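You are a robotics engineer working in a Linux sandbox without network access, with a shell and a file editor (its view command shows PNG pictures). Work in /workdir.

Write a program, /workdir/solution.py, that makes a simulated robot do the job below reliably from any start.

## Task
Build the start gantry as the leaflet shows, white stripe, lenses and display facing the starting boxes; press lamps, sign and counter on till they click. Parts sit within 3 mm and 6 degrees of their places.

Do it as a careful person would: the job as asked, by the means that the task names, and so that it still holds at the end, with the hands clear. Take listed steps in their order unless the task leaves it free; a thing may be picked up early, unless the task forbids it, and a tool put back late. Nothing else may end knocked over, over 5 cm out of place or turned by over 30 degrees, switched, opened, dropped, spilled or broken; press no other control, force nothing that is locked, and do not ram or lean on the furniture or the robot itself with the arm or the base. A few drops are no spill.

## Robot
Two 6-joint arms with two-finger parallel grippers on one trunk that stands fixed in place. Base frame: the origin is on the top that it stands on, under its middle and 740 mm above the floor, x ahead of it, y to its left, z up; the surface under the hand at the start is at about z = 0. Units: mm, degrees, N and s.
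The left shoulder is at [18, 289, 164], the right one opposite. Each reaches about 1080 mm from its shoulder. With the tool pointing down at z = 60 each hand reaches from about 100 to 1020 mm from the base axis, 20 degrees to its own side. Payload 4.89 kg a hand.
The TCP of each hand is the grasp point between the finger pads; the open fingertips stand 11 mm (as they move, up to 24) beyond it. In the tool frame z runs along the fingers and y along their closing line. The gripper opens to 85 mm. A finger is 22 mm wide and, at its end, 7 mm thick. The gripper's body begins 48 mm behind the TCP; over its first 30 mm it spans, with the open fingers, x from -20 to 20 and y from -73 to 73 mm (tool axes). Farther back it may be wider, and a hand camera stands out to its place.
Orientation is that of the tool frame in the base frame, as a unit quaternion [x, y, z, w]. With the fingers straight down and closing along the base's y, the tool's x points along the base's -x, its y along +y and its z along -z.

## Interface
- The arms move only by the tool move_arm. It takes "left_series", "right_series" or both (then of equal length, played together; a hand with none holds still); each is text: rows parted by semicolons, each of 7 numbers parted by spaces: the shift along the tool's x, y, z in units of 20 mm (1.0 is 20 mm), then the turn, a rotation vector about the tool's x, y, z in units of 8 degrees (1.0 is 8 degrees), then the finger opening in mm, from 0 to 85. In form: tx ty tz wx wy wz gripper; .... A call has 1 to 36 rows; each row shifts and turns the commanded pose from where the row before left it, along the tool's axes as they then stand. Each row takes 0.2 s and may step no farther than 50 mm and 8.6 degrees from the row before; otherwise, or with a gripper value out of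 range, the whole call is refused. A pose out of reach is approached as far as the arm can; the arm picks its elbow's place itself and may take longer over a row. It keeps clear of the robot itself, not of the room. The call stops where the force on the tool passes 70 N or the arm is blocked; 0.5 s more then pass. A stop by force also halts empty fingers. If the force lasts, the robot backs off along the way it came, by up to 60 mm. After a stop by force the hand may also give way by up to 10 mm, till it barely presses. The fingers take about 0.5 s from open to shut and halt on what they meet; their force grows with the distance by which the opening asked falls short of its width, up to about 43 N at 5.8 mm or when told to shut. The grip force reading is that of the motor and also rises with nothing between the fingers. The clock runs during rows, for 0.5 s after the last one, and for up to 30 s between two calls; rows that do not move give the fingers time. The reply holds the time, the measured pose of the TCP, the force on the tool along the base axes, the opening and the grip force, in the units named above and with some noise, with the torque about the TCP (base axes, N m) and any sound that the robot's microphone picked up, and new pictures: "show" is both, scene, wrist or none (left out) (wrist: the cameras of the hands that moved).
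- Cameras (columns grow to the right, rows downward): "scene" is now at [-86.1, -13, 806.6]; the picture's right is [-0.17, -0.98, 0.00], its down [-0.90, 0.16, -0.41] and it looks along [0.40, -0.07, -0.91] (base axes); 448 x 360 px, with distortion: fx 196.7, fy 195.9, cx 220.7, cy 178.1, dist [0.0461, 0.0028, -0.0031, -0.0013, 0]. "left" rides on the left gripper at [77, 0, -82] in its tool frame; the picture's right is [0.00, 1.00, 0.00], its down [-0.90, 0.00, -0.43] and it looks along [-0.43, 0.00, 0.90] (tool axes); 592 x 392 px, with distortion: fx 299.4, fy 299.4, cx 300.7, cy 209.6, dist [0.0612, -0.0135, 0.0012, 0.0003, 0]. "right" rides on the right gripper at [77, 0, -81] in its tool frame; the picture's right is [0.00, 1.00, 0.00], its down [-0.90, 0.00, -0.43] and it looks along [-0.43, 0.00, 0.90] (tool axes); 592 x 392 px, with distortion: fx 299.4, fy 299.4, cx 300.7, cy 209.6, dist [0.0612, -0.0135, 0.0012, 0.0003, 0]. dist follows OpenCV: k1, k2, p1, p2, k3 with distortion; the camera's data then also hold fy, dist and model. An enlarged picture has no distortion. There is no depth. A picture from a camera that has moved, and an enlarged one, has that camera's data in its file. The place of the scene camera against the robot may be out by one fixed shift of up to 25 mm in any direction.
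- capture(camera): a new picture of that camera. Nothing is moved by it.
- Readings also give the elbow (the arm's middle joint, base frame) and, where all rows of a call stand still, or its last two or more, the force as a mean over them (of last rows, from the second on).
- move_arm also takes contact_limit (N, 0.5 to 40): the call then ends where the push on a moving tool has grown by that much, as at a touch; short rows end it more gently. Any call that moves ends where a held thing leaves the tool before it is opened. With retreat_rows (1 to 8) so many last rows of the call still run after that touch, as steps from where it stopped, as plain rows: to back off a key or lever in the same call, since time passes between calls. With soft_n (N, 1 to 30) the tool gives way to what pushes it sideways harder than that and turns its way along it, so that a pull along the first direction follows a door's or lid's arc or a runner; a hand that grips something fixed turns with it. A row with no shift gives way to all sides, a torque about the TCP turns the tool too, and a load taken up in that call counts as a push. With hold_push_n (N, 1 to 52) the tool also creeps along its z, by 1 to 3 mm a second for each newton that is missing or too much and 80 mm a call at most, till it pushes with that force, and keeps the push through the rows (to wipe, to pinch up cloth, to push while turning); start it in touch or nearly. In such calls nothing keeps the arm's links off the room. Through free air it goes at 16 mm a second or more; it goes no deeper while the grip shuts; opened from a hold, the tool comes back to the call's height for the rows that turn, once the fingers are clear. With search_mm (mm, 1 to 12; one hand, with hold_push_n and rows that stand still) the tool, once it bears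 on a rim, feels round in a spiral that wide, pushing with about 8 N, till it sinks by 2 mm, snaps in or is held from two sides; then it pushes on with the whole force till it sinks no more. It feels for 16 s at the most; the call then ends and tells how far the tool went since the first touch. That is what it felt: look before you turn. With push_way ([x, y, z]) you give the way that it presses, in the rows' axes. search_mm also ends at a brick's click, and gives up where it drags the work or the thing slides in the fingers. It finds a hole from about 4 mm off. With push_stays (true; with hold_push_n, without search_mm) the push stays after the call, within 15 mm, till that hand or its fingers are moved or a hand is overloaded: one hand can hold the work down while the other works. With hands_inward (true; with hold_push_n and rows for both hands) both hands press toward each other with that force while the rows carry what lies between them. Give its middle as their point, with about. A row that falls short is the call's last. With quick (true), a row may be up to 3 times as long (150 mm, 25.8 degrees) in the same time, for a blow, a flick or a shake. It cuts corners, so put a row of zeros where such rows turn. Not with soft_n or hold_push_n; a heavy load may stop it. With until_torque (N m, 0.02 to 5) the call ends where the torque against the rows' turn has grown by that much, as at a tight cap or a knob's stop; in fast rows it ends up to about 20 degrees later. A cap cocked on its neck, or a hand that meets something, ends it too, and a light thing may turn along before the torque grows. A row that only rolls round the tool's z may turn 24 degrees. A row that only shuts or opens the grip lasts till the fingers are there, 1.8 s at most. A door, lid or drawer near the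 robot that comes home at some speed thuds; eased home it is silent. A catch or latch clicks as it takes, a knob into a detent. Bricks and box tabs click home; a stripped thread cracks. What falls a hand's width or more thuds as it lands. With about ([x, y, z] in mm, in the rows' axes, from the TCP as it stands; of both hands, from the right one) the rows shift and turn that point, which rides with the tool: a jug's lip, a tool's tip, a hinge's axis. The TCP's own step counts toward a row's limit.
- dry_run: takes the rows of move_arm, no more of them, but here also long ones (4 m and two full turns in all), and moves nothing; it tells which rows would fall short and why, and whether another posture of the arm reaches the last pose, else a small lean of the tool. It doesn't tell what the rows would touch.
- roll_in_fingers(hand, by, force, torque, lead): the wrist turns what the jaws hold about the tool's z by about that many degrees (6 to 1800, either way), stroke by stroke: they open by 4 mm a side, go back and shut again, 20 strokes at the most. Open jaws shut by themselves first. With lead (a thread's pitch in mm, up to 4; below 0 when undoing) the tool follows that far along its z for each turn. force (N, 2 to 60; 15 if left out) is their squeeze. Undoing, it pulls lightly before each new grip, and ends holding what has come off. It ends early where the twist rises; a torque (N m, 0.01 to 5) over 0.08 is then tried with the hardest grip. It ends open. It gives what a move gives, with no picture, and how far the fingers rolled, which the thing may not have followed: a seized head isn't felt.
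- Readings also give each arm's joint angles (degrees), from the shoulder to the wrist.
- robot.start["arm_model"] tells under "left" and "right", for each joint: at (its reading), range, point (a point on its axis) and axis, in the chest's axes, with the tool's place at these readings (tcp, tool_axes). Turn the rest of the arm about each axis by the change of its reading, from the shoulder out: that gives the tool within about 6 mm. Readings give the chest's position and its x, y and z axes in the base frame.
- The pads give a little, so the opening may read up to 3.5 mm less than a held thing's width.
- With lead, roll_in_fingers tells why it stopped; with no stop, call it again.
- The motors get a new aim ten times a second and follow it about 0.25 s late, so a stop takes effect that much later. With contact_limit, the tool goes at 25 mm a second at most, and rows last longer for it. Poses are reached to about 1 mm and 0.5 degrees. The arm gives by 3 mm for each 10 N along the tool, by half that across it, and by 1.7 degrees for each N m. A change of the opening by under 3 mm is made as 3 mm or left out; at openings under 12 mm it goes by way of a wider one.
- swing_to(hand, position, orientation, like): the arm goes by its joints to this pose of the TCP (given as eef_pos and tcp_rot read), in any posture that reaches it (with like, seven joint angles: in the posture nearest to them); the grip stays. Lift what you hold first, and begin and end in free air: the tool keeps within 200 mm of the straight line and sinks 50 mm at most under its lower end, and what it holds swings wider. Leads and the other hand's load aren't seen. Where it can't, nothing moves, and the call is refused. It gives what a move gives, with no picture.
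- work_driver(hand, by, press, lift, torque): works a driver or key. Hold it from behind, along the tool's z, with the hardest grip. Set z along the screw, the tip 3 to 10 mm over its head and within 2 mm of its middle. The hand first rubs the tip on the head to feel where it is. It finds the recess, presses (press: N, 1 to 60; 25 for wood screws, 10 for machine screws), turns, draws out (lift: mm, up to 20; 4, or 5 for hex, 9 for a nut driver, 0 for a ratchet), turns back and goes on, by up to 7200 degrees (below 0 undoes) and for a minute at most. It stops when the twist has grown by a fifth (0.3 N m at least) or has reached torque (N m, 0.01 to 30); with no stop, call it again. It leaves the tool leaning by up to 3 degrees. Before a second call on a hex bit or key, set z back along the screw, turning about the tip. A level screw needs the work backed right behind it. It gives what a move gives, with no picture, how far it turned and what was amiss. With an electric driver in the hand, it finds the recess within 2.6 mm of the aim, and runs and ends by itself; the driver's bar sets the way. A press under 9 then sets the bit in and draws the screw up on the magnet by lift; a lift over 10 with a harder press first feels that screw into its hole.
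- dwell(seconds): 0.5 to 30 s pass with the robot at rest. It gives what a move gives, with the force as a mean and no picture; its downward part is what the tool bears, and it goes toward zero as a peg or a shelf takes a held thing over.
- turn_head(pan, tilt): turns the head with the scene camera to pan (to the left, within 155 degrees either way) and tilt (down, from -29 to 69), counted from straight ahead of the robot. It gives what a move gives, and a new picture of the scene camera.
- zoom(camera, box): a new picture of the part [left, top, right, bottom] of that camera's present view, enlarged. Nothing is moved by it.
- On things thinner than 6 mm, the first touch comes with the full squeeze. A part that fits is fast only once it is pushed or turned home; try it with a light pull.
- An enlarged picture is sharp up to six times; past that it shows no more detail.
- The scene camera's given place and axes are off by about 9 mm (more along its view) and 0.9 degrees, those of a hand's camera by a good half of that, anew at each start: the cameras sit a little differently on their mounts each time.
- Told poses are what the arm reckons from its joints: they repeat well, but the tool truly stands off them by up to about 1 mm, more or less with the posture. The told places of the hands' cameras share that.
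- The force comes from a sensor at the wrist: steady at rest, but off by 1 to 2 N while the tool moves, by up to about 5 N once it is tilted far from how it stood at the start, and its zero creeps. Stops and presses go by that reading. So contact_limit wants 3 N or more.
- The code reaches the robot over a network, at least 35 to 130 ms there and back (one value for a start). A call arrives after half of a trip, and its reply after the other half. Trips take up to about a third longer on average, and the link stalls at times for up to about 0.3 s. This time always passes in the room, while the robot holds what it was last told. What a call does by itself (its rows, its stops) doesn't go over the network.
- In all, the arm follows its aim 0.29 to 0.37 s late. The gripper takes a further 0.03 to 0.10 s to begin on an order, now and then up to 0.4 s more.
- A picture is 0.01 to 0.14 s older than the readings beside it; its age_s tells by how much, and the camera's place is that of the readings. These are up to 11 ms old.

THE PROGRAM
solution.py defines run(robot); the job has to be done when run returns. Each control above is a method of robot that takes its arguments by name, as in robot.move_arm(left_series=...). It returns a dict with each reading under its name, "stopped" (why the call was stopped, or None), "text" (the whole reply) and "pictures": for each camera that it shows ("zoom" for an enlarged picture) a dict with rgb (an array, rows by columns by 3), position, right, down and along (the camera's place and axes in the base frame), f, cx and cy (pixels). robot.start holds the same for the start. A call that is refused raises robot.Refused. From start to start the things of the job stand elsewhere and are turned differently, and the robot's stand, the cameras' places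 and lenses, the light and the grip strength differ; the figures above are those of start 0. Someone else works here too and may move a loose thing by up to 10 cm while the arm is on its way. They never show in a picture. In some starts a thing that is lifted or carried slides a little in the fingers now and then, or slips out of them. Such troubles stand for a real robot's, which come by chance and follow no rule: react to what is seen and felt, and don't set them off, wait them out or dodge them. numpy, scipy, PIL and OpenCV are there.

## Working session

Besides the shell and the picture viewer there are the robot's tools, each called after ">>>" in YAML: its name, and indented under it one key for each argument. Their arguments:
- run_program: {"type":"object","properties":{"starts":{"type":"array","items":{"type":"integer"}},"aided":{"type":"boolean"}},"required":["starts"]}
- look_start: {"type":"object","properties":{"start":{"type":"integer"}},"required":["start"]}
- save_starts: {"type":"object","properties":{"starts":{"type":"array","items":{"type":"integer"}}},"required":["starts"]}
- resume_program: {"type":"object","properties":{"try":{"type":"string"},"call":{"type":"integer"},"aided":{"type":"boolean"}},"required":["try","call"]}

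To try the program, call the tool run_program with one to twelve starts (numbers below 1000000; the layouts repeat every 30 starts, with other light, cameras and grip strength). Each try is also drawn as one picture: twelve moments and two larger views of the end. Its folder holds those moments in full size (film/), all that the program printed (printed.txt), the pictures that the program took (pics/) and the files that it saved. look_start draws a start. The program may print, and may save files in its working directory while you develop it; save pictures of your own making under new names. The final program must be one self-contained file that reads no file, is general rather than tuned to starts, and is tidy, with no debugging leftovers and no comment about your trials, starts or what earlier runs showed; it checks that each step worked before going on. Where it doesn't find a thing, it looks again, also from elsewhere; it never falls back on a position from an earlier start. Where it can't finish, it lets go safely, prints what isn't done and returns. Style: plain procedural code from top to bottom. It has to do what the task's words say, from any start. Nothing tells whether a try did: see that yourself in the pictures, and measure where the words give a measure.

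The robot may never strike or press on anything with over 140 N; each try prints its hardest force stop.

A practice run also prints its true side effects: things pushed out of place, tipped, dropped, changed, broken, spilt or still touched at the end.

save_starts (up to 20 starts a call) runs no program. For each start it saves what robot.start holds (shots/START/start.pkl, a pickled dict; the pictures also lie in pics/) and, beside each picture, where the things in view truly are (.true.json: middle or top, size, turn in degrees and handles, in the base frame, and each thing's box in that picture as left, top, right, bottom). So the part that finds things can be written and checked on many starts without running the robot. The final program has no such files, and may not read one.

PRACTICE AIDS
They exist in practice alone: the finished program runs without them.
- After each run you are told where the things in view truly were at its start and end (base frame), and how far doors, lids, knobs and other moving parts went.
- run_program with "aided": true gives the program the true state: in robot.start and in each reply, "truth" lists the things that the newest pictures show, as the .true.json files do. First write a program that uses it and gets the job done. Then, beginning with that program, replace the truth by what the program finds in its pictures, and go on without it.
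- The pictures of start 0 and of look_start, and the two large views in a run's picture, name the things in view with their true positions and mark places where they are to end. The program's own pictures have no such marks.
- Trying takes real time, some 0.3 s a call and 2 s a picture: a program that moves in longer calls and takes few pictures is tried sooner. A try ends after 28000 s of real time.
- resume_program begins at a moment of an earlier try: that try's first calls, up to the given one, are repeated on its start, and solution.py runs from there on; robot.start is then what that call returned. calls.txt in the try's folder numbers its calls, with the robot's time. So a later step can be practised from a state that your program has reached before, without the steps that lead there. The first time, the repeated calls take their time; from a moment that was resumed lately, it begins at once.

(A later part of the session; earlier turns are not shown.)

```bash
cd /workdir; cat src/40_arm.py src/50_move.py
```

```text
# ---------------------------------------------------------------- the robot's own shape

DOWN = np.diag([-1.0, 1.0, -1.0])
SIDE = {"right": 1, "left": -1}
OTHER = {"right": "left", "left": "right"}
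LENS = frame([77, 0, -82], np.array([[0, 1, 0], [-0.902, 0, -0.431], [-0.431, 0, 0.902]]).T)
MAST = [solid(disc(102)[::2], 0, 45, "pale"), solid(oblong(180, 54, -21), 45, 103, "dark"),
        solid(oblong(36, 36), 103, 850, "dark", top=oblong(60, 60, -140))]
MAST_SHAPE = shape(MAST[:2])


def fingertip(opening):
    """How far the fingertips stand beyond the TCP at this opening."""
    return np.sqrt(57.2 ** 2 - (opening / 2 - 5.3) ** 2) - 32.7


@functools.cache
def fingers(opening):
    """Shape of the two fingers with their links, in the tool frame."""
    tip, half, solids = fingertip(opening), opening / 2, []
    wide = max(half + 31, 67)
    for s in (-1, 1):
        solids += [solid(oblong(22, 7, 0, s * (half + 3.5)), tip - 38, tip, "dark"),
                   solid(oblong(17, 6, 0, s * (half + 10)), tip - 38, tip - 6, "dark"),
                   solid(oblong(38, wide - 8, 0, s * (wide + 8) / 2), tip - 96, tip - 38, "dark",
                         top=oblong(32, 30, 0, s * (half + 15)))]
    return shape(solids)


@functools.cache
def hand_skin(opening):
    """Points spread over the whole hand and its camera, in the tool frame."""
    body = [solid(oblong(40, 84), -105, -48, "dark"), solid(disc(78)[::2], -200, -104, "dark"),
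            solid(oblong(26, 36, -41), -122, -83, "dark"), solid(oblong(66, 28, 68), -122, -86, "dark")]
    return skin_points(body + fingers(opening)["solids"], 16)


def arm_pose(hand, tools):
    """Joint angles, leeway (degrees) and links (capsules) of an arm with its elbow up, for tool frames."""
    s, z, up = SIDE[hand], tools[:, :3, 2], np.array([0, 0, 1.0])
    foot = np.array([60, -420 * s, 0.0]) + 0 * z
    wrist = tools[:, :3, 3] - 242 * z
    out = wrist - foot
    radius = np.sqrt(np.maximum(out[:, 0] ** 2 + out[:, 1] ** 2 - 134 ** 2, 1))
    heading = np.arctan2(out[:, 1], out[:, 0]) - np.arctan2(s * 134, radius)
    ahead = np.c_[np.cos(heading), np.sin(heading), 0 * heading]
    left = np.c_[-np.sin(heading), np.cos(heading), 0 * heading]
    link = unit(np.cross(z, left))
    x, h = radius - 100 * (link * ahead).sum(1), wrist[:, 2] - 100 * link[:, 2] - 164
    bend = np.arccos(np.clip((x * x + h * h - 425 ** 2 - 392 ** 2) / (2 * 425 * 392), -1, 1))
    lean = np.arctan2(x, h) - np.arctan2(392 * np.sin(bend), 425 + 392 * np.cos(bend))
    roll = np.arctan2((tools[:, :3, 1] * link).sum(1), (tools[:, :3, 1] * np.cross(link, z)).sum(1))
    joints = np.degrees(np.c_[heading, lean, bend, lean + bend + np.arctan2(link[:, 2], (link * ahead).sum(1)),
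                              np.arccos(np.clip((z * left).sum(1), -1, 1)), roll])
    leeway = np.minimum(joints - [-150, -75, 14, -55, 18, -171], [150, 105, 157.5, 260, 162, 171] - joints).min(1)
    leeway = np.minimum(leeway, (radius - 90) / 3)
    side, shoulder = s * left, foot + 164 * up
    elbow = shoulder + 425 * (np.sin(lean)[:, None] * ahead + np.cos(lean)[:, None] * up)
    second = wrist - 100 * link
    first = second - 127 * side
    links = [(foot + 10 * up, foot + 40 * up, 76), (foot + 64 * up, foot + 180 * up, 60),
             (shoulder + 38 * side, shoulder + 150 * side, 60), (shoulder + 138 * side, elbow + 138 * side, 52),
             (elbow + 27 * side, elbow + 147 * side, 57), (elbow + 7 * side, first, 40),
             (first - 20 * side, second - 7 * side, 42), (second - 10 * link, wrist + 10 * link, 42),
             (wrist - 20 * z, wrist + 70 * z, 42)]
    return joints, leeway, links


def tool_at(hand, joints):
    """Tool frame for the joint angles that arm_pose gives."""
    heading, lean, bend, pitch, swing, roll = joints
    s, plane = SIDE[hand], turn("z", heading)
    link = plane @ turn("y", lean + bend - pitch)
    wrist = plane @ (turn("y", lean) @ [0, 0, 425] + turn("y", lean + bend) @ [0, 0, 392] + [0, s * 134, 164])
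    axes = link @ turn("x", 90 - swing) @ DOWN @ turn("z", roll)
    return frame(wrist + [60, -420 * s, 0] + 100 * link[:, 0] + 242 * axes[:, 2], axes)


def capsule_gap(points, a, b, radius):
    """Distances of points (poses, points, 3) from a capsule, which may differ from pose to pose."""
    a, b = np.reshape(a, (-1, 1, 3)), np.reshape(b, (-1, 1, 3))
    share = np.clip(((points - a) * (b - a)).sum(2) / ((b - a) ** 2).sum(2), 0, 1)
    return np.linalg.norm(points - a - share[..., None] * (b - a), axis=2) - radius


def link_balls(links):
    """Centres and radii of balls that fill these links."""
    centres, radii = [], []
    for a, b, radius in links:
        count = int(np.linalg.norm(a[0] - b[0]) / 35) + 2
        centres.append(a[:, None] + np.linspace(0, 1, count)[:, None] * (b - a)[:, None])
        radii += [radius] * count
    return np.concatenate(centres, 1), np.array(radii)


# ---------------------------------------------------------------- free space and moves

CELL, UNSEEN = 6.0, 150.0
LEFT_BOUND = 555.0  # the table stands in a corner, with a wall close to the left shoulder
GRID = np.arange(-200, 1000, CELL), np.arange(-1100, 1100, CELL)


def placed(solids, T):
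    """Solids moved to T, as far as a check for room needs them."""
    out = []
    for s in solids:
        normals = s["normals"] @ T[:3, :3].T
        out.append({"corners": carry(T, s["corners"]), "normals": normals, "offsets": s["offsets"] + normals @ T[:3, 3]})
    return out


def standing(job, without=None):
    """The parts whose place on the table or in the gantry is known."""
    return [part for part in job["parts"] if part["pose"] is not None and not part["hand"] and part is not without]


def loose(job):
    return [part for part in standing(job) if not part["seated"]]


def obstacles(job, without=None):
    """Convex solids round the mast and all that is known of the kit."""
    solids = MAST + ([] if job["plate"] is None else placed(PLATE["solids"], job["plate"]))
    return solids + [s for part in standing(job, without) for s in placed(part["kind"]["bulk"], part["pose"])]


def cells(points):
    """Indices into the grid over the table."""
    return tuple(np.clip(np.round((points[..., k] - steps[0]) / CELL).astype(int), 0, len(steps) - 1)
                 for k, steps in enumerate(GRID))


def gaps(points, s):
    return (points @ s["normals"].T - s["offsets"]).max(-1)


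def room_left(job, hand, tools, opening, solids, load=None):
    """Least room (mm) that the arm has to spare over these tool frames; below 0 it would come too near."""
    tools = np.array(tools).reshape(-1, 4, 4)
    _, leeway, links = arm_pose(hand, tools)
    if leeway.min() < 0:
        return leeway.min()
    skin = hand_skin(round(opening))
    pad = np.clip(2 - 0.07 * (skin[:, 2] + 10), 2, 8)
    if load is not None:
        skin, pad = np.vstack([skin, load]), np.r_[pad, np.zeros(len(load))]
    points = skin @ tools[:, :3, :3].transpose(0, 2, 1) + tools[:, None, :3, 3]
    centres, radii = link_balls(links[5:])
    room = min((points[..., 2] - job["near"][cells(points)] - pad).min() + 1.1,
               (centres[..., 2] - radii - job["round"][cells(centres)]).min())
    if room >= 0:
        room = min([room] + [capsule_gap(points, *link).min() - margin
                             for link, margin in zip(links[:4] + links[5:6], (28, 22, 28, 34, 22))])
    if room < 0:
        return room
    centres, radii = link_balls(links[2:])
    points, pad = np.concatenate([points, centres], 1), np.r_[pad, radii + 8]
    room = min(room, LEFT_BOUND - (points[..., 1] + pad).max())
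    other = OTHER[hand]
    for a, b, radius in arm_pose(other, job["aim"][other][None])[2] + [hand_capsule(job["aim"][other])]:
        if capsule_gap(np.concatenate([centres, tools[:, None, :3, 3]], 1), a, b, radius).min() < 200:
            room = min(room, (capsule_gap(points, a, b, radius) - pad).min() - 28)
    points, pad = points.reshape(-1, 3), np.tile(pad, len(tools))
    low, high = (points - pad[:, None]).min(0) - 30, (points + pad[:, None]).max(0) + 30
    for s in solids:
        least, most = s["corners"].min(0), s["corners"].max(0)
        if room >= 0 and (least < high).all() and (most > low).all():
            near = np.flatnonzero(points[:, 2] - pad < most[2] + 30)
            room = min(room, (gaps(points[near], s) - pad[near]).min(initial=30))
    return min(room, 30)


def hand_capsule(tool):
    return carry(tool, [15, 0, -120]), carry(tool, [0, 0, -45]), 85


def line(start, end, step):
    """Frames from start (left out) to end, at most step mm and 7 degrees apart."""
    spin = rotation_vector(start[:3, :3].T @ end[:3, :3])
    count = int(max(np.linalg.norm(end[:3, 3] - start[:3, 3]) / step, np.linalg.norm(spin) / 7)) + 1
    return [frame(start[:3, 3] + k / count * (end[:3, 3] - start[:3, 3]),
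                  start[:3, :3] @ nudge([0, 0, 0, *spin * k / count])[:3, :3]) for k in range(1, count + 1)]


def sweep(hand, start, end):
    """Frames from start to end with all joints turning evenly, which keeps the wrist within its range."""
    a, b = arm_pose(hand, np.array([start, end]))[0]
    count = int(np.abs(b - a).max() / 7) + 1
    while True:
        frames = [start] + [tool_at(hand, a + (b - a) * k / count) for k in range(1, count)] + [end]
        if count > 150 or all(len(line(p, q, 42)) == 1 for p, q in itertools.pairwise(frames)):
            return frames[1:]
        count += 1 + count // 8


def route(job, hand, start, end, opening, solids, load=None, least=0):
    """Frames of a clear way up from start, across at the least height or over it, and down to end; or None.

    Where straight up or down will not do, the way slants out from the arm's foot, or toward the table's middle.
    """
    def vias(T):
        return [T, shifted(T, [*120 * unit(T[:2, 3] - [60, -420 * SIDE[hand]]), 0]), shifted(T, [max(400 - T[0, 3], -120), 0, 0])]

    lowest = max(least, min(start[2, 3], end[2, 3]))
    for first, last in sorted(itertools.product(range(3), repeat=2), key=max):
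        for height in [lowest] + [h for h in (100, 140, 190, 240, 300, 370) if h > lowest]:
            a, b = (shifted(T, [0, 0, max(0, height - T[2, 3])]) for T in (vias(start)[first], vias(end)[last]))
            spare = min(8, room_left(job, hand, [a, b], opening, solids, load) - 1)
            if spare < 0:
                continue
            across = sweep(hand, a, b)
            if room_left(job, hand, across, opening, solids, load) < spare:
                continue
            up, down = line(start, a, 30), line(b, end, 30)
            if room_left(job, hand, up[1:] + [a, b] + down, opening, solids, load) >= 0:
                return up + [a] + across + [b] + down
    return None


def tool_frame(reading, hand):
    return frame(reading[hand + "_eef_pos"], Rotation.from_quat(reading[hand + "_tcp_rot"]).as_matrix())


def rows_text(start, frames, opening):
    rows = []
    for a, b in itertools.pairwise([start] + list(frames)):
        step = inverse(a) @ b
        rows.append(" ".join(f"{v:.4f}" for v in [*step[:3, 3] / 20, *rotation_vector(step[:3, :3]) / 8, opening]))
    return "; ".join(rows)


def follow(job, hand, frames, opening=None, **options):
    """Play frames as rows, and keep track of the commanded pose. True if all of them were played out."""
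    if opening is not None:
        job["opening"][hand] = opening
    for first in range(0, len(frames), 36):
        piece = frames[first:first + 36]
        rows = rows_text(job["aim"][hand], piece, job["opening"][hand])
        reading = job["reading"] = job["robot"].move_arm(**{hand + "_series": rows}, **options)
        job["heard"] += reading["text"]
        tool = tool_frame(reading, hand)
        miss = inverse(piece[-1]) @ tool
        off, askew = np.linalg.norm(miss[:3, 3]), rotation_vector(miss[:3, :3])
        if reading["stopped"] or "out of reach" in reading["text"] and (off > 1.5 or np.linalg.norm(askew) > 1):
            job["aim"][hand] = tool
            if "contact_limit" not in options and "hold_push_n" not in options: DBG("STOP", hand, round(off, 1), tool[:3, 3].round(), reading["stopped"], [t[:150] for t in reading["text"].split("\n") if "out of reach" in t])
            return False
        if np.linalg.norm(reading[hand + "_ft_force"]) > 1.5 * off > 1.5:
            job["aim"][hand] = piece[-1]
        else:
            if off > 2.5: DBG("RESYNC", round(off, 1), reading[hand + "_ft_force"])
            job["aim"][hand] = tool if off > 1.5 else piece[-1] @ nudge(0.3 * np.r_[miss[:3, 3], askew])
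    return True


def glide(job, hand, end, step=20, opening=None, **options):
    """Straight move."""
    return follow(job, hand, line(job["aim"][hand], end, step), opening, **options)


def set_fingers(job, hand, opening):
    follow(job, hand, [job["aim"][hand]], opening)
    return job["reading"][hand + "_grip_width"]


def held_by(job, hand):
    return next((part for part in job["parts"] if part["hand"] == hand), None)


def fingers_met(job, hand):
    return job["reading"][hand + "_grip_width"] < 1


def travel(job, hand, end, opening=None):
    """Go to a tool frame by a clear way, with what the hand holds. True if it got there."""
    part, solids = held_by(job, hand), obstacles(job)
    load = None if part is None else carry(part["in_hand"], part["kind"]["skin"])
    width = part["width"] if part else job["opening"][hand] if opening is None else opening
    if room_left(job, hand, [end], width, solids, load) < 0:
        return False
    for least in (0, 200, 280):
        start = job["aim"][hand]
        frames = route(job, hand, start, end, width, solids, load, least)
        if frames is None and room_left(job, hand, [start], width, solids, load) < 2:
            DBG("BACK OFF", hand, start[:3, 3].round())
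            glide(job, hand, shifted(start, [0, 0, 25]) @ frame([0, 0, -20]), 8, contact_limit=12)
            frames = route(job, hand, job["aim"][hand], end, width, solids, load, least)
        if frames is None or part and fingers_met(job, hand):
            return False
        if follow(job, hand, frames + [end], None if part else width):
            return True
    return False


def downward(place, yaw=0.0, tilt=0.0):
    """Tool frame with the fingers down, its camera looking toward yaw, leaning that way by tilt."""
    return frame(place, turn("z", yaw) @ turn("y", -tilt) @ DOWN)


def facing(target, distance, yaw, slope):
    """Tool frame whose camera looks at target toward yaw, slope degrees off the vertical."""
    tool = downward([0, 0, 0], yaw, slope - 25.5)
    return shifted(tool, np.array(target) - carry(tool @ LENS, [0, 0, distance]))


def rest_frames(hand):
    if hand == "left":
        return [downward([390, 380, 500]), downward([440, 340, 400])]
    return [downward([330, -720, 360], -50), downward([420, -520, 380], -20)]


def park(job, hand):
    """Move an arm aside, out of the other one's way."""
    frames = rest_frames(hand)
    return (any(np.linalg.norm(job["aim"][hand][:3, 3] - T[:3, 3]) < 10 for T in frames)
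            or any(travel(job, hand, T) for T in frames))
```

```bash
cd /workdir; cat src/30_edges.py src/60_see.py
```

```text
# ---------------------------------------------------------------- pictures and edge fitting

def project(view, points):
    """Pixels and depths of base-frame points."""
    q = (points - view["pose"][:3, 3]) @ view["pose"][:3, :3]
    depth = np.maximum(q[..., 2], 1e-3)
    return q[..., :2] / depth[..., None] * view["f"] + view["centre"], q[..., 2]


def sample(image, pixels, border=cv2.BORDER_REPLICATE):
    pixels = np.clip(pixels, -1e4, 1e4).astype(np.float32)
    return cv2.remap(image, pixels[..., 0], pixels[..., 1], cv2.INTER_LINEAR, borderMode=border)


def fill(image, pixels, value):
    outline = cv2.convexHull(np.round(np.clip(pixels, -9000, 9000) * 16).astype(np.int32))
    cv2.fillConvexPoly(image, outline, value, shift=4)


def inside(view, pixels, margin=0):
    rows, columns = view["rgb"].shape[:2]
    return ((pixels >= margin) & (pixels <= np.array([columns, rows]) - 1 - margin)).all(-1)


def hidden(points, eye, solids, skin):
    """Which points have one of the convex solids between them and the eye."""
    out = np.zeros(len(points), bool)
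    for s in solids:
        a = points @ s["normals"].T - s["offsets"] + skin
        b = s["normals"] @ eye - s["offsets"] + skin
        t = a / np.where(np.abs(a - b) < 1e-9, 1e-9, a - b)
        enter = np.where((a > 0) & (b <= 0), t, 0).max(1)
        leave = np.where((a <= 0) & (b > 0), t, 1).min(1)
        out |= (enter < leave) & ~((a > 0) & (b > 0)).any(1)
    return out


def edge_places(edges, share, eye):
    """Points along edges as the eye sees them, with the edges' rounding."""
    points = edges[:, 0:3] + share[:, None] * (edges[:, 3:6] - edges[:, 0:3])
    n1, n2, radius = edges[:, 6:9], edges[:, 9:12], edges[:, 12:13]
    ray = unit(eye - points)
    c1, c2 = (n1 * ray).sum(1), (n2 * ray).sum(1)
    outline = c1 * c2 < 0
    across = unit(n1 * np.abs(c2)[:, None] + n2 * np.abs(c1)[:, None])
    axis = (n1 + n2) / (1 + (n1 * n2).sum(1, keepdims=True))
    points = points + radius * (np.where(outline[:, None], across, unit(n1 + n2)) - axis)
    crease = (np.minimum(c1, c2) > np.where(edges[:, 14] > 1, 0.38, 0.12)) & (edges[:, 13] == 0)
    return points, outline | crease


def match_edges(view, model, T, reach, others=()):
    """Find the picture's edges within reach (mm) of the visible edges of a model that stands at T.

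    others lists (model, frame) of what may stand in front. Gives None where too little is in view.
    """
    eye = carry(inverse(T), view["pose"][:3, 3])
    edges = model["edges"]
    scale = view["f"] / np.linalg.norm(eye - (model["low"] + model["high"]) / 2)
    ends = project(view, carry(T, edges[:, :6].reshape(-1, 2, 3)))[0]
    count = np.clip(np.round(np.linalg.norm(ends[:, 0] - ends[:, 1], axis=1) / 5), 1, 150).astype(int)
    which = np.repeat(np.arange(len(edges)), count)
    share = (np.arange(len(which)) - np.repeat(np.cumsum(count) - count, count) + 0.5) / count[which]
    points, shown = edge_places(edges[which], share, eye)
    pixels, depth = project(view, carry(T, points))
    keep = np.flatnonzero(shown & (depth > 20) & inside(view, pixels, 4))
    keep = keep[~view["blind"][pixels[keep, 1].astype(int), pixels[keep, 0].astype(int)]]
    keep = keep[~hidden(points[keep], eye, model["solids"], 0.6)]
    for other, place in list(others) + view["hand"]:
        to_other = inverse(place) @ T
        keep = keep[~hidden(carry(to_other, points[keep]), carry(to_other, eye), other["solids"], -0.7)]
    if len(keep) < 12:
        return None
    which, points, pixels = which[keep], points[keep], pixels[keep]
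    ahead = points + 0.2 * unit(edges[which, 3:6] - edges[which, 0:3])
    along = unit(project(view, carry(T, ahead))[0] - pixels)
    normal = along[:, ::-1] * [1, -1]
    span = max(2.5, reach * scale)
    steps = np.arange(-np.ceil(span) - 1, np.ceil(span) + 1.1, 1.0)
    line = pixels[:, None] + steps[None, :, None] * normal[:, None]
    gx, gy = (sum(sample(view[name], line + aside * along[:, None]) for aside in (-2.5, 0, 2.5)) / 3 for name in ("gx", "gy"))
    cross = np.linalg.norm(gx * normal[:, None, :1] + gy * normal[:, None, 1:], axis=2)
    slant = np.linalg.norm(gx * along[:, None, :1] + gy * along[:, None, 1:], axis=2)
    middle = cross[:, 1:-1]
    peak = (middle >= cross[:, :-2]) & (middle > cross[:, 2:]) & (middle > 1.5 * slant[:, 1:-1])
    worth = peak * (middle > view["grain"]) * np.sqrt(middle) * np.exp(-(steps[1:-1] / span) ** 2)
    best = worth.argmax(1)
    rows = np.arange(len(best))
    a, b, c = cross[rows, best], cross[rows, best + 1], cross[rows, best + 2]
    offset = steps[best + 1] + np.clip(0.5 * (a - c) / np.minimum(a - 2 * b + c, -1e-6), -0.5, 0.5)
    weight = (worth[rows, best] > 0) * np.sqrt(np.clip(b / (6 * view["grain"]), 0, 1))
    return {"view": view, "points": points, "counts": edges[which, 14], "normal": normal, "weight": weight,
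            "found": pixels + offset[:, None] * normal, "scale": scale}


def edge_misses(match, T, view=None):
    """Distances (mm) of the model's edges at T from the edges that were found."""
    pixels = project(view or match["view"], carry(T, match["points"]))[0]
    return ((pixels - match["found"]) * match["normal"]).sum(1) / match["scale"]


def add_gradients(view):
    smooth = cv2.GaussianBlur(np.sqrt(view["rgb"].astype(np.float32) + 10) * 22, (0, 0), 1.0)
    view["gx"] = cv2.Sobel(smooth, cv2.CV_32F, 1, 0, scale=1 / 8)
    view["gy"] = cv2.Sobel(smooth, cv2.CV_32F, 0, 1, scale=1 / 8)
    view["grain"] = max(1.2, 3.0 * float(np.percentile(np.linalg.norm(view["gx"][::3, ::3], axis=2), 40)))


# ---------------------------------------------------------------- taking pictures, calibration

def camera_frame(shot):
    return frame(shot["position"], Rotation.from_matrix(np.array([shot["right"], shot["down"], shot["along"]]).T).as_matrix())


def look(job, hand, points=None, margin=0.0):
    """Picture of a hand's camera: the whole view, or enlarged round these points. None if they are out of view."""
    tool = tool_frame(job["reading"], hand)
    if points is None:
        shot = job["robot"].capture(camera=hand)["pictures"][hand]
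        matrix = np.array([[shot["f"], 0, shot["cx"] - 0.5], [0, shot.get("fy", shot["f"]), shot["cy"] - 0.5], [0, 0, 1]])
        even = np.array([[shot["f"], 0, shot["cx"] - 0.5], [0, shot["f"], shot["cy"] - 0.5], [0, 0, 1]])
        maps = cv2.initUndistortRectifyMap(matrix, np.array(shot.get("dist", np.zeros(5))), None, even,
                                           shot["rgb"].shape[1::-1], cv2.CV_32FC1)
        rgb = cv2.remap(shot["rgb"], *maps, cv2.INTER_LINEAR, borderMode=cv2.BORDER_REPLICATE)
    else:
        whole = job["robot"].start["pictures"][hand]
        size = np.array(whole["rgb"].shape[1::-1])
        wide = {"pose": tool @ job["mount"][hand] @ job["error"][hand], "f": whole["f"],
                "centre": np.array([whole["cx"], whole["cy"]])}
        pixels, depth = project(wide, np.array(points, float))
        pixels = np.clip(pixels, 0, size)
        if depth.min() < 10 or np.ptp(pixels, axis=0).min() < 2:
            return None
        share = np.clip(((np.ptp(pixels, axis=0) + 2 * margin * whole["f"] / depth.mean()) / size).max(), 1 / 6, 0.98)
        corner = np.clip((pixels.min(0) + pixels.max(0) - share * size) / 2, 0, size * (1 - share))
        box = [int(v) for v in (*corner, *(corner + share * size))]
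        shot = job["robot"].zoom(camera=hand, box=box)["pictures"]["zoom"]
        rgb = shot["rgb"]
    told = camera_frame(shot)
    view = {"rgb": rgb, "f": shot["f"], "centre": np.array([shot["cx"], shot["cy"]]) - 0.5, "told": told,
            "pose": told @ job["error"][hand], "tool": told @ inverse(job["mount"][hand]), "camera": hand,
            "read": tool, "gains": job["gains"][hand]}
    view["hand"] = [(fingers(round(job["reading"][hand + "_grip_width"])), view["tool"])]
    view["blind"] = behind_arms(job, view)
    add_gradients(view)
    return view


def behind_arms(job, view):
    """Mask of the pixels in which an arm stands in the way."""
    mask = np.zeros(view["rgb"].shape[:2], np.uint8)
    for hand in SIDE:
        tool = job["aim"][hand]
        links = arm_pose(hand, tool[None])[2][2:7]
        if hand != view["camera"]:
            a, b, radius = hand_capsule(tool)
            links += [(a[None], b[None], radius)]
        centres, radii = link_balls(links)
        for centre, radius in zip(centres[0], radii):
            toward = unit(centre - view["pose"][:3, 3])
            across = unit(np.cross(toward, [0.1, 0.2, 1]))
            pixels, depth = project(view, centre + disc(2.1 * radius) @ [across, np.cross(toward, across)])
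            if depth.min() > 20:
                fill(mask, pixels, 1)
    return mask > 0


def on_plane(view, image, T, xs, ys):
    """An image of a view laid onto the xy plane of T; rows go with xs, columns with ys."""
    to_camera = inverse(view["pose"]) @ T
    lens = np.array([[view["f"], 0, view["centre"][0]], [0, view["f"], view["centre"][1]], [0, 0, 1]])
    grid = np.array([[0, xs[1] - xs[0], xs[0]], [ys[1] - ys[0], 0, ys[0]], [0, 0, 1]])
    return cv2.warpPerspective(image, lens @ to_camera[:3, [0, 1, 3]] @ grid, (len(ys), len(xs)),
                               flags=cv2.INTER_LINEAR | cv2.WARP_INVERSE_MAP)


def fit(views, model, T, spread, reaches, others=(), pivot=None):
    """Refine the frame of a model by its edges in views.

    spread is how far the frame may be off, in mm and degrees along the axes of pivot (by default the base's,
    about the model's middle). Gives the frame, the share of edges found, and the last matches.
    """
    if pivot is None:
        pivot = frame(carry(T, (model["low"] + model["high"]) / 2))
    rest, spread, x, matches = inverse(pivot) @ T, np.array(spread, float), np.zeros(6), []

    def misses(x):
        moved = pivot @ nudge(x) @ rest
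        return np.concatenate([edge_misses(m, moved) for m in matches])

    for reach in reaches:
        moved = pivot @ nudge(x) @ rest
        matches = [m for m in (match_edges(v, model, moved, reach, others) for v in views) if m]
        if not matches:
            return T, 0.0, []
        weight = np.concatenate([m["weight"] * min(1, m["scale"] / 4) for m in matches])
        miss = misses(x)
        slope = np.array([misses(x + 0.01 * e) - miss for e in np.eye(6)]).T / 0.01
        step = np.zeros(6)
        for _ in range(6):
            w = weight ** 2 / (1 + ((miss + slope @ step) / (0.35 * reach)) ** 2) ** 2
            step = -np.linalg.solve((slope.T * w) @ slope + np.diag(spread ** -2), (slope.T * w) @ miss + x / spread ** 2)
        x = x + step
    moved = pivot @ nudge(x) @ rest
    for m in matches:
        m["hit"] = (m["weight"] > 0) & (np.abs(edge_misses(m, moved)) < max(0.5, 0.7 * reaches[-1], 1.2 / m["scale"]))
    return moved, float(np.concatenate([m["hit"] for m in matches]).mean()), matches


@functools.cache
def plate_print():
    """The middle of the plate from above, 1.5 mm to a pixel, with its mean taken off."""
    image = np.full((4 * 127, 4 * 61), 60, np.uint8)
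    for outline, shade in [(oblong(172, 21.4, 0, 27.8), 25)] + [(p["corners"][:, :2], 220) for p in PLATE["patches"]]:
        cv2.fillConvexPoly(image, np.round((outline / 1.5 + [63, 30]) * 4 + 1.5).astype(np.int32)[:, ::-1], shade)
    image = cv2.GaussianBlur(cv2.resize(image, (61, 127), interpolation=cv2.INTER_AREA).astype(np.float32), (0, 0), 1.0)
    return (image - image.mean()) / np.linalg.norm(image - image.mean())


def spot_plate(view, near=None):
    """How well the print of the start plate matches in a view, and the plate's rough frame."""
    grey = cv2.GaussianBlur(cv2.cvtColor(view["rgb"], cv2.COLOR_RGB2GRAY).astype(np.float32), (0, 0), 0.7)
    eye, pattern, best = view["pose"][:3, 3], plate_print(), (-1, None)
    if near is None:
        steps, tries = np.arange(-450, 450, 1.5), [frame([*eye[:2], PLATE_TOP], turn("z", a)) for a in range(0, 360, 3)]
    else:
        steps, tries = np.arange(-150, 150, 1.5), [near @ frame([0, 0, z], turn("z", a))
                                                   for a in (-2, 0, 2) for z in (-12, -6, 0, 6, 12)]
    for T in tries:
        flat = on_plane(view, grey, T, steps, steps)
        mean, square = (cv2.blur(a, (61, 127))[63:-63, 30:-30] for a in (flat, flat * flat))
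        likeness = cv2.matchTemplate(flat, pattern, cv2.TM_CCORR) / np.sqrt(pattern.size * (square - mean ** 2 + 100))
        i, j = np.unravel_index(likeness.argmax(), likeness.shape)
        if likeness[i, j] > best[0]:
            best = (likeness[i, j], T @ frame([steps[i + 63], steps[j + 30], 0]))
    return best


def find_plate(job):
    """Look for the start plate from high up, from several places if need be. Gives its frame, or None."""
    park(job, "left")
    for x, y, yaw in ((330, -230, 0), (380, 50, 20), (400, -480, -10), (300, -230, 60)):
        if not travel(job, "right", facing([x, y, 0], 480, yaw, 0)):
            continue
        likeness, rough = spot_plate(look(job, "right"))
        view = look(job, "right", carry(rough, PLATE["corners"]), 15) if likeness > 0.3 else None
        if view:
            T, found, _ = fit([view], PLATE, spot_plate(view, rough)[1], [9, 9, 9, 1, 1, 3], (3, 2, 1.2, 1))
            if found > 0.5:
                return frame([*T[:2, 3], PLATE_TOP], turn("z", np.degrees(np.arctan2(T[1, 0], T[0, 0]))))
    return None


def calibrate(job, hand):
    """Find how a hand's camera sits on its mount, and its colour cast, from several views of the plate."""
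    s, matches, first = SIDE[hand], [], not job["calibrated"]
    wanted = [(470, 20, 5), (290, 110, 10), (300, 60, 35), (280, 0, -15), (290, -70, 10), (330, -30, -25), (380, 130, -20)]
    for distance, yaw, slope in wanted:
        if len(matches) == (6 if first else 3):
            break
        if not any(travel(job, hand, facing(job["plate"][:3, 3], distance + more, s * yaw, slope)) for more in (0, 50, 100)):
            continue
        view = look(job, hand, carry(job["plate"], np.c_[oblong(270, 100), np.zeros(4)]), 10)
        _, found, match = fit([view], PLATE, spot_plate(view, job["plate"])[1], [9, 9, 9, 1, 1, 3], (3, 2, 1.2, 0.8),
                              [(part["kind"], part["pose"]) for part in standing(job)])
        if found > 0.5:
            matches += match
    if len(matches) < (4 if first else 2):
        raise RuntimeError(f"the {hand} camera could not be calibrated")

    def misses(x):
        plate = frame(job["plate"][:3, 3] + x[6:9], turn("z", x[9]) @ job["plate"][:3, :3])
        out = [edge_misses(m, plate, {**m["view"], "pose": m["view"]["told"] @ nudge(x[:6])})
               * m["hit"] * np.sqrt(30 / m["hit"].sum()) for m in matches]
        return np.concatenate(out + [x / ([8] * 3 + [1] * 3 + ([30, 30, 0.3, 10] if first else [0.01] * 4))])

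    x = least_squares(misses, np.zeros(10)).x
    job["error"][hand] = nudge(x[:6])
    job["plate"] = frame(job["plate"][:3, 3] + x[6:9], turn("z", x[9]) @ job["plate"][:3, :3])
    mounts = [inverse(job["mount"][hand]) @ inverse(m["view"]["read"]) @ m["view"]["told"] for m in matches]
    job["mount"][hand] = job["mount"][hand] @ nudge(np.median([[*T[:3, 3], *rotation_vector(T[:3, :3])] for T in mounts], 0))
    squares = carry(job["plate"], [p["corners"].mean(0) for p in PLATE["patches"][:36]])
    whites = [sample(m["view"]["rgb"], project({**m["view"], "pose": m["view"]["told"] @ nudge(x[:6])}, squares)[0][None])[0]
              for m in matches]
    white = np.median(np.vstack(whites), 0)
    job["gains"][hand] = white.mean() / white
    job["calibrated"].append(hand)


def use_hand(job, hand):
    """Make way for a hand, and calibrate its camera before its first use."""
    park(job, OTHER[hand])
    if hand not in job["calibrated"]:
        calibrate(job, hand)
```

```bash
cd /workdir; cat src/65_find.py
```

```text
# ---------------------------------------------------------------- finding parts

def ramp(x, zero, one):
    return np.clip((x - zero) / (one - zero), 0, 1).astype(np.float32)


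def colour_maps(view):
    """For each colour of the kit and of the table, how much each pixel is of it (0 to 1)."""
    h, s, v = cv2.split(cv2.cvtColor((view["rgb"] * view["gains"] / 255).astype(np.float32), cv2.COLOR_RGB2HSV))
    hues = {"red": (0, 10, 0.53), "yellow": (48, 10, 0.55), "green": (139, 11, 0.57), "blue": (222, 14, 0.45),
            "purple": (263, 14, 0.36), "mat": (156, 18, 0.24), "wood": (22, 14, 0.13)}
    maps = {name: ramp(np.abs(wrap(h - hue)), half + 6, half) * ramp(s, least - 0.05, least + 0.05) * ramp(v, 0.06, 0.14)
            for name, (hue, half, least) in hues.items()}
    maps["mat"] *= 1 - maps["green"]
    maps["dark"] = ramp(v, 0.35, 0.26) * np.maximum(ramp(s, 0.36, 0.26), ramp(v, 0.16, 0.1)) * (1 - maps["wood"])
    maps["pale"] = ramp(s, 0.31, 0.22) * ramp(v, 0.26, 0.35) * (1 - maps["wood"])
    mesh = 2 * int(5 * view["f"] / view["pose"][2, 3]) + 1
    maps["lattice"] = cv2.morphologyEx(maps["pale"], cv2.MORPH_CLOSE, np.ones((mesh, mesh)))
    return maps


def outlines(view, model, T):
    """Outlines (pixels) and colours of a model's pieces, the farthest first."""
    eye = carry(inverse(T), view["pose"][:3, 3])
    pieces = sorted(model["solids"], key=lambda s: -np.linalg.norm(s["corners"].mean(0) - eye))
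    pieces += [p for p in model["patches"] if (eye - p["corners"][0]) @ p["normal"] > 0]
    pixels, depth = project(view, carry(T, np.vstack([p["corners"] for p in pieces])))
    cuts = np.cumsum([len(p["corners"]) for p in pieces])
    return [(pixels[cut - len(p["corners"]):cut], p["colour"]) for p, cut in zip(pieces, cuts)
            if depth[cut - len(p["corners"]):cut].max() > 10]


def covered(view, things, grow):
    """Mask of the pixels that these (model, frame) pairs cover, grown by so many pixels."""
    mask = np.zeros(view["rgb"].shape[:2], np.uint8)
    for model, T in things:
        for pixels, _ in outlines(view, model, T):
            fill(mask, pixels, 1)
    return cv2.dilate(mask, np.ones((2 * grow + 1,) * 2, np.uint8)) > 0


def at_height(view, pixel, height):
    """The point at this height that a pixel shows."""
    ray = view["pose"][:3, :3] @ [*(pixel - view["centre"]) / view["f"], 1]
    return view["pose"][:3, 3] + ray * (height - view["pose"][2, 3]) / min(ray[2], -0.05)


def resting(kind, axes, x, y, floor=MAT):
    """Frame of a part that lies turned by axes with its middle over x, y."""
    middle = axes @ kind["middle"]
    return frame([x - middle[0], y - middle[1], floor - (kind["corners"] @ axes[2]).min()], axes)


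def middle_of(part):
    return carry(part["pose"], part["kind"]["middle"])


def table_depth(view):
    """For each pixel, how far ahead (x) its line of sight meets the table."""
    rows, columns = np.indices(view["rgb"].shape[:2])
    rays = np.dstack([columns - view["centre"][0], rows - view["centre"][1], np.full(rows.shape, view["f"])])
    rays = rays @ view["pose"][:3, :3].T
    return view["pose"][0, 3] + rays[..., 0] * view["pose"][2, 3] / np.maximum(-rays[..., 2], 1)


def telling(job, view, maps, grow, fallen):
    """For each colour, the pixels in which no known thing or wide surface could account for it or be in the way."""
    clear = ~(covered(view, view["hand"] + in_sight(job)[1:], grow) | view["blind"])
    masks = dict.fromkeys(maps, clear)
    plate, radius = covered(view, [(PLATE, job["plate"])], grow), 36 * view["f"] / view["pose"][2, 3]
    foreign = (maps["mat"] + maps["wood"] < 0.5) & ~plate & ~covered(view, view["hand"], grow)
    cores = cv2.distanceTransform(np.uint8(foreign), cv2.DIST_L2, 5) > radius
    narrow = clear & (cv2.distanceTransform(np.uint8(~cores), cv2.DIST_L2, 5) > radius + 2)
    masks["pale"] = masks["lattice"] = narrow & ~covered(view, [(PLATE_PRINT, job["plate"])], grow)
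    masks["dark"] = masks["pale"] if fallen else narrow & ~plate
    return masks


def seeds(job, view, maps, masks, kind):
    """Pixels round which there is a spot of a kind's colours."""
    scale = view["f"] / view["pose"][2, 3]
    key = sum(maps[name] * masks[name] for name in kind["colours"])
    if "dark" in kind["colours"]:
        key = np.where(covered(view, [(PLATE, job["plate"])], 2), 2.5 * maps["pale"] * masks["pale"], key)
    if job["mat"] is not None:
        key *= table_depth(view) < job["mat"][1] + 45
    spots = cv2.GaussianBlur(key, (0, 0), 6 * scale) - cv2.GaussianBlur(key, (0, 0), 26 * scale)
    found = []
    while spots.max() > 0.3 and len(found) < 12:
        row, column = np.unravel_index(spots.argmax(), spots.shape)
        found.append(np.array([column, row], float))
        cv2.circle(spots, (int(column), int(row)), int(max(24, 0.6 * kind["radius"]) * scale), 0, -1)
    return found


def colour_pattern(view, kind, T, names):
    """Weights that ask for a part's colours where it shows at T and for others round it; and their corner."""
    pieces = outlines(view, kind, T)
    pixels = np.vstack([p for p, _ in pieces])
    corner = np.floor(pixels.min(0)).astype(int) - 4
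    labels = np.zeros((np.ceil(pixels.max(0)).astype(int) + 5 - corner)[::-1], np.uint8)
    for pixels, colour in pieces:
        fill(labels, pixels - corner, names.index(colour) + 1 if colour in names else 9)
    ring = (cv2.dilate(labels, np.ones((7, 7), np.uint8)) > 0) & (labels == 0)
    pattern = np.dstack([(labels == k + 1) - 0.5 * ring * (name in kind["colours"]) for k, name in enumerate(names)])
    return (pattern / np.abs(pattern).sum()).astype(np.float32), corner


def colour_guesses(view, maps, masks, kind, rests, seed, slack):
    """Ways in which a part may lie near a pixel, going by colours: (likeness, frame), the likeliest first."""
    names = sorted({p["colour"] for p in kind["solids"] + kind["patches"]} - {"any"})
    slack, rim = int(slack * view["f"] / np.linalg.norm(at_height(view, seed, 20) - view["pose"][:3, 3])), 400
    image = np.pad(np.dstack([(2 * maps[name] - 1) * masks[name] for name in names]), ((rim, rim), (rim, rim), (0, 0)))

    def best_shift(axes, pixel, slack):
        height = carry(resting(kind, axes, 0, 0), kind["middle"])[2]
        T = resting(kind, axes, *at_height(view, pixel, height)[:2])
        pixels, depth = project(view, carry(T, kind["corners"]))
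        if depth.min() < 40 or not inside(view, pixels, -rim).all():
            return -1, axes, pixel, None
        pattern, corner = colour_pattern(view, kind, T, names)
        (left, top), (rows, columns) = np.maximum(corner + rim - slack, 0), np.add(pattern.shape[:2], 2 * slack)
        window = image[top:top + rows, left:left + columns]
        if window.shape[:2] != (rows, columns):
            return -1, axes, pixel, None
        _, likeness, _, best = cv2.minMaxLoc(cv2.matchTemplate(window, pattern, cv2.TM_CCORR))
        pixel = pixel + best - slack
        return likeness, axes, pixel, resting(kind, axes, *at_height(view, pixel, height)[:2])

    rough = []
    for rest in rests:
        span = 360 // kind["turns"] if abs(rest[2, 2]) > 0.99 else 360
        tries = [best_shift(turn("z", yaw) @ rest, seed, slack) for yaw in range(0, span, 15)]
        rough += [t for i, t in enumerate(tries) if t[0] >= max(0.1, tries[i - 1][0], tries[(i + 1) % len(tries)][0])]
    guesses = []
    for best in sorted(rough, key=lambda t: -t[0])[:5 * len(rests) if kind["radius"] < 40 else 4]:
        for step in (7, 3.5, 2, 1)[:1 + int(np.log2(kind["radius"] / 15))]:
            best = max((best_shift(turn("z", a) @ best[1], best[2], 4 + slack // 6) for a in (0, -step, step)), key=lambda t: t[0])
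        guesses.append((best[0], best[3]))
    guesses.sort(key=lambda guess: -guess[0])
    return [guess for guess in guesses if guess[0] > max(0.3, guesses[0][0] - 0.2)]


def shrunk(view, scale):
    """A view at a smaller size."""
    rgb = cv2.resize(view["rgb"], None, fx=scale, fy=scale, interpolation=cv2.INTER_AREA)
    blind = cv2.resize(view["blind"].astype(np.uint8), rgb.shape[1::-1], interpolation=cv2.INTER_NEAREST) > 0
    return {**view, "rgb": rgb, "blind": blind, "f": view["f"] * scale, "centre": (view["centre"] + 0.5) * scale - 0.5}


def on_floor(job, view, wood, kind, T):
    """A frame moved along the line of sight till the part rests on the plate, the mat, or the wood that shows round it."""
    body = covered(view, [(kind, T)], 4)
    ring = covered(view, [(kind, T)], 9) & ~body
    floor = MAT * (1 - np.clip(1.3 * wood[ring].mean(), 0, 1)) if ring.any() else MAT
    middle = carry(T, kind["middle"])
    ray, lowest = middle - view["pose"][:3, 3], carry(T, kind["corners"])[:, 2].min()
    if (np.abs(carry(inverse(job["plate"]), middle + ray / ray[2] * (PLATE_TOP - lowest))[:2]) < [150, 60]).all():
        floor = PLATE_TOP
    return shifted(T, ray / ray[2] * (floor - lowest))


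def refit(views, kind, T, others, propped=False):
    """Fit a part that lies flat, or may be propped up: the balance of evidence, the share of edges found, and its frame."""
    tilt = max(1, 70 / kind["radius"])
    rough, fine = [6, 6, 0.05, 0.05, 0.05, 6], [2, 2, 0.15, tilt, tilt, 3]
    if propped:
        T = fit(views, kind, T, [8, 8, 8, 10, 10, 8], (6, 4.5), others)[0]
        rough = fine = [6, 6, 6, 8, 8, 6]
    T = fit(views, kind, T, rough, (3, 1.9, 1.2), others)[0]
    T, found, matches = fit(views, kind, T, fine, (2, 1.3, 0.9, 0.7), others)
    return sum((m["counts"] * (2 * m["hit"] - 1)).sum() for m in matches), found, T


def close_guesses(job, view, kind, rests, near, fallen):
    """Fit every way in which a part may lie near a point of an enlarged view; the best first."""
    scale = view["f"] / np.linalg.norm(near - view["pose"][:3, 3])
    small = shrunk(view, min(1, max(1, 40 / kind["radius"]) / scale))
    maps = colour_maps(small)
    masks = telling(job, small, maps, 1, fallen)
    rough = colour_guesses(small, maps, masks, kind, rests, project(small, near)[0], 0.65 * kind["radius"] - 5)
    frames = [on_floor(job, small, maps["wood"], kind, T) for _, T in rough]
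    fits = [refit([view], kind, T, in_sight(job), free) for T in frames for free in {False, fallen}]
    return sorted(fits, key=lambda guess: -guess[0])


def in_sight(job, without=None):
    """Models and frames of all known things that may hide a part."""
    return [(PLATE, job["plate"]), (MAST_SHAPE, TOP)] + [(part["kind"], part["pose"]) for part in standing(job, without)]


def twins(kind, T):
    """The frames in which a part looks just as in T."""
    return [T @ frame(axes=turn("z", 360 * k / kind["turns"])) for k in range(kind["turns"])]


def apart(kind, a, b):
    """Distance and angle between two frames of a part."""
    cosine = max((np.trace(T[:3, :3].T @ b[:3, :3]) - 1) / 2 for T in twins(kind, a))
    angle = np.degrees(np.arccos(np.clip(a[:3, 2] @ b[:3, 2] if kind["turns"] > 4 else cosine, -1, 1)))
    return np.linalg.norm(carry(a, kind["middle"]) - carry(b, kind["middle"])), angle


def believe(part, guesses):
    """Keep the best of the (evidence, share found, frame) guesses as a part's pose, and its rivals beside it."""
    kept = []
    for guess in sorted(guesses, key=lambda guess: -guess[0]):
        if all(apart(part["kind"], guess[2], other[2])[1] > 20 for other in kept):
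            kept.append(guess)
    part["guesses"] = [guess for guess in kept[:4] if guess[0] > kept[0][0] - 150]
    part.update(pose=part["guesses"][0][2], sought=False)


def certain(part):
    return len(part["guesses"]) < 2 or part["guesses"][0][0] - part["guesses"][1][0] > 70


def without(job, part):
    return {**job, "parts": [other for other in job["parts"] if other is not part]}


def restudy(job, hand, part, open_minded=False):
    """Measure a loose part anew from where the hand is. False if it does not show where it was.

    With open_minded, another way for it to lie is believed if it fits clearly better.
    """
    kind = part["kind"]
    view = look(job, hand, carry(part["pose"], kind["corners"]), 10 + 0.3 * kind["radius"] * open_minded)
    if view is None:
        return False
    fits = [refit([view], kind, T, in_sight(job, part)) for _, _, T in part["guesses"]]
    guesses = [(old[0] + new[0], *new[1:]) for old, new in zip(part["guesses"], fits)]
    if open_minded:
        rests = [kind["rests"][k] for k in {rest_of(kind, part["pose"]), *range(kind["usual"])}]
        rivals = close_guesses(without(job, part), view, kind, rests, middle_of(part), False)
        if rivals and rivals[0][0] > max(evidence for evidence, _, _ in fits) + 50:
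            DBG("RIVAL", kind["name"], pic(job), [(int(g[0]), round(g[1], 2)) for g in fits + rivals[:2]], np.round(apart(kind, rivals[0][2], part["pose"]), 1))
            guesses = rivals
    if max(found for _, found, _ in guesses) < 0.55:
        return False
    believe(part, guesses)
    return True


def forget(part, fallen=False):
    if part["pose"] is not None:
        part["last"] = middle_of(part)
    part.update(pose=None, hand=None, seated=False, fallen=part["fallen"] or fallen)


def check_parts(job, view, maps):
    """Forget each loose part whose colours a view does not show in its place."""
    for part in standing(job):
        kind = part["kind"]
        pixels, depth = project(view, carry(part["pose"], kind["corners"]))
        if part["seated"] or depth.min() < 60 or not inside(view, pixels, 6).all():
            continue
        unknown = covered(view, view["hand"] + in_sight(job, part), 2) | view["blind"]
        body = covered(view, [(kind, part["pose"])], 0)
        shown = body & ~unknown
        if shown.sum() > 0.5 * body.sum() and sum(maps[c] for c in kind["colours"])[shown].mean() < 0.35:
            forget(part)


def spot_parts(job, hand, view, maps, any_way):
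    """Look in a whole view for the parts that are missing; with any_way, also for such as have fallen over."""
    for kind in [BEAM, COUNTER, BARRIER, *LAMPS, SIGN, TYRE, TOWER]:
        missing = [part for part in job["parts"] if part["kind"] is kind and part["pose"] is None]
        if not missing:
            continue
        fallen = any(part["fallen"] for part in missing)
        rests = kind["rests"] if any_way or fallen else kind["rests"][:kind["usual"]]
        masks = telling(job, view, maps, 2, fallen)
        rough = [colour_guesses(view, maps, masks, kind, rests, seed, 8 + 0.55 * kind["radius"])
                 for seed in seeds(job, view, maps, masks, kind)]
        tried = []
        for likeness, T in sorted((guesses[0] for guesses in rough if guesses), key=lambda guess: -guess[0]):
            near = carry(T, kind["middle"])
            if not missing or len(tried) == 5 or likeness < (0.3 if fallen else 0.45):
                break
            if any(np.linalg.norm(place - near) < 20 for place in tried + [middle_of(p) for p in standing(job)]):
                continue
            tried.append(near)
            close = look(job, hand, carry(T, kind["corners"]), 12 + 0.1 * kind["radius"])
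            guesses = close_guesses(job, close, kind, rests, near, fallen) if close else []
            if fallen: DBG("  try", pic(job), kind["name"], near.round(), round(likeness, 2), [(int(g[0]), round(g[1], 2)) for g in guesses[:3]])
            if guesses and np.greater(guesses[0][:2], (20, 0.55) if fallen else (50, 0.62)).all():
                DBG("spot", kind["name"], near.round(), round(likeness, 2), [(int(g[0]), round(g[1], 2)) for g in guesses[:3]])
                missing.sort(key=lambda part: 1e4 if part["last"] is None else np.linalg.norm(part["last"] - near))
                believe(missing.pop(0), guesses)


# ---------------------------------------------------------------- the room round the kit

def carve(job, view, maps):
    """Lower the heights that unknown things may have, wherever a view sees past them onto the bare table."""
    hand = covered(view, view["hand"], 3) | view["blind"]
    table = maps["mat"] + maps["wood"] > 0.5
    white_or_kit = (maps["pale"] > 0.5) | covered(view, in_sight(job), 4)
    bare = (table | white_or_kit & (table_depth(view) < job["mat"][1])).astype(np.uint8)
    bare = cv2.morphologyEx(cv2.morphologyEx(bare, cv2.MORPH_CLOSE, np.ones((5, 5))), cv2.MORPH_OPEN, np.ones((9, 9)))
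    for level in (MAT, 15, 30, 50, 75, 110):
        if level < view["pose"][2, 3] - 60:
            free = on_plane(view, np.float32(bare * ~hand), frame([0, 0, level]), *GRID) > 0.9
            job["heights"][free] = np.minimum(job["heights"][free], level)


def map_room(job):
    """From the carved heights, what the hand and the arm have to stay above.

    Behind the mat stand the leaflets, which lean back, and behind them the wall.
    """
    x, y = np.meshgrid(*GRID, indexing="ij")
    heights, (front, back, right, _) = job["heights"], job["mat"]
    for part in standing(job):
        outline = np.zeros(x.shape, np.uint8)
        fill(outline, np.column_stack(cells(carry(part["pose"], part["kind"]["corners"]))[::-1]), 1)
        heights[cv2.dilate(outline, np.ones((5, 5))) > 0] = MAT
    heights[(np.hypot(x - 60, np.abs(y) - 420) < 170) | (np.hypot(x, y) < 150)] = MAT
    heights = np.where((x > back) & (heights >= UNSEEN), 900, heights)
    heights[(heights <= MAT) & ((x < front) | (x > back) | (y < right))] = 0
    for row in np.flatnonzero(GRID[0] > back):
        heights[row] = np.minimum(heights[row], heights[row - 1] + 2.3 * CELL)
    heights[x > back + 200] = 900
    job["near"] = cv2.dilate(heights, np.ones((3, 3)))
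    job["round"] = cv2.dilate(heights, cv2.getStructuringElement(cv2.MORPH_ELLIPSE, (15, 15)))


def scan(job, hand, any_way=False):
    """Take a whole view, and bring the parts' places and the map of the room up to date with it."""
    view = look(job, hand)
    maps = colour_maps(view)
    check_parts(job, view, maps)
    spot_parts(job, hand, view, maps, any_way)
    if job["mat"] is not None:
        carve(job, view, maps)
        map_room(job)
    return view, maps


def heading_of(way):
    return np.degrees(np.arctan2(way[1], way[0]))


def overlook(job, hand, target, distance, slopes=(0, 15, 30), yaws=None):
    """Bring a camera over a point, at the first of these slopes and headings that the arm can reach."""
    if yaws is None:
        yaws = heading_of(np.subtract(target[:2], [60, -420 * SIDE[hand]])) + np.array([0, 45, -45, 90, -90, 135, -135, 180])
    return any(travel(job, hand, facing(target, distance + more, yaw, slope), 85)
               for slope in slopes for more in (0, 70) for yaw in yaws)


def mat_edges(shots):
    """Front, back, right and left edge of the green mat, from whole views and their colours."""
    mat = np.any([on_plane(view, maps["mat"], frame([0, 0, MAT]), *GRID) > 0.5 for view, maps in shots], 0)
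    xs, ys = (steps[counts > 0.4 * counts.max()] for steps, counts in zip(GRID, (mat.sum(1), mat.sum(0))))
    return xs.min(), xs.max(), ys.min(), ys.max()


def survey(job):
    """Look over the whole table: for the parts, the mat, and what else stands there."""
    x, y = job["plate"][:2, 3]
    shots = []
    for dx, dy in ((-110, 230), (120, 230), (120, -170), (-60, -170), (-120, 20), (60, 20)):
        if any(travel(job, "right", facing([x + dx + more, y + dy, 0], 430, 0, 0), 85) for more in (0, 40, 80)):
            shots.append(scan(job, "right"))
    job["mat"] = mat_edges(shots)
    for view, maps in shots:
        carve(job, view, maps)
    map_room(job)


def search(job, kind):
    """Look for missing parts round where they were, then from ever other places: longest for those of a kind."""
    def wanted():
        return [p for p in job["parts"] if p["pose"] is None and (p["kind"] is kind or not p["sought"])]

    x, y = job["plate"][:2, 3]
    places = [part["last"][:2] for part in wanted() if part["last"] is not None]
    places += [(x + dx, y + dy) for dx, dy in ((0, 0), (-220, -280), (-220, 0), (-220, 280), (0, 300), (170, 300),
                                               (140, 0), (170, -250), (0, -250))]
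    for hand, distance, slopes in (("right", 340, (0, 15, 30)), ("right", 330, (35, -25)), ("left", 380, (10, 30))):
        for place in places:
            if not wanted():
                return
            use_hand(job, hand)
            if overlook(job, hand, [*place, 0], distance, slopes):
                scan(job, hand, any_way=True)
        for part in wanted():
            part.update(fallen=True, sought=True)


def look_aslant(job, hand, part, toward):
    """Bring a camera to look at a part slantwise, toward a heading."""
    return (overlook(job, hand, middle_of(part), 250, (40, 28), [toward])
            or overlook(job, hand, middle_of(part), 250, (-22,), [toward + 180]))


def study_fallen(job, hand, part):
    """Measure a part that may lie anyhow, propped on something too, in views from several sides."""
    kind, views, guesses = part["kind"], [], part["guesses"]
    others = without(job, part)
    for toward in (0, 120, 240, 60, 300):
        if len(views) < 3 and look_aslant(job, hand, part, toward):
            views.append(look(job, hand, carry(part["pose"], kind["corners"]), 18))
            guesses = guesses + close_guesses(others, views[-1], kind, kind["rests"], middle_of(part), True)[:5]
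    fits = [refit(views, kind, T, in_sight(others), True) for _, _, T in guesses]
    if views:
        believe(part, fits)
        DBG("  fallen", pic(job), len(views), [(int(g[0]), round(g[1], 2), rest_of(kind, g[2])) for g in part["guesses"]], middle_of(part).round(1), part["pose"][2, :3].round(2))
    if part["guesses"][0][1] < 0.5:
        forget(part)


def inspect(job, hand, part):
    """Look at a loose part from near by, and from its ends till it is clear which way round it lies."""
    across = heading_of(part["pose"][:3, 0]) + np.array([90, -90, 60, -60, 120, -120])
    if part["kind"] is BEAM and overlook(job, hand, middle_of(part), 330, yaws=across) or overlook(job, hand, middle_of(part), 300):
        scan(job, hand)
        if part["pose"] is None or not (part["fallen"] or restudy(job, hand, part, open_minded=True)):
            forget(part)
            scan(job, hand, any_way=True)
    if part["pose"] is not None and part["fallen"]:
        study_fallen(job, hand, part)
    for angle in (0, 180, 50, 230, -50, 130):
        if part["pose"] is None or certain(part):
            break
        way = part["pose"][:3, 2] if abs(part["pose"][2, 2]) < 0.7 else part["pose"][:3, 1]
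        if look_aslant(job, hand, part, heading_of(way) + angle):
            restudy(job, hand, part)
```

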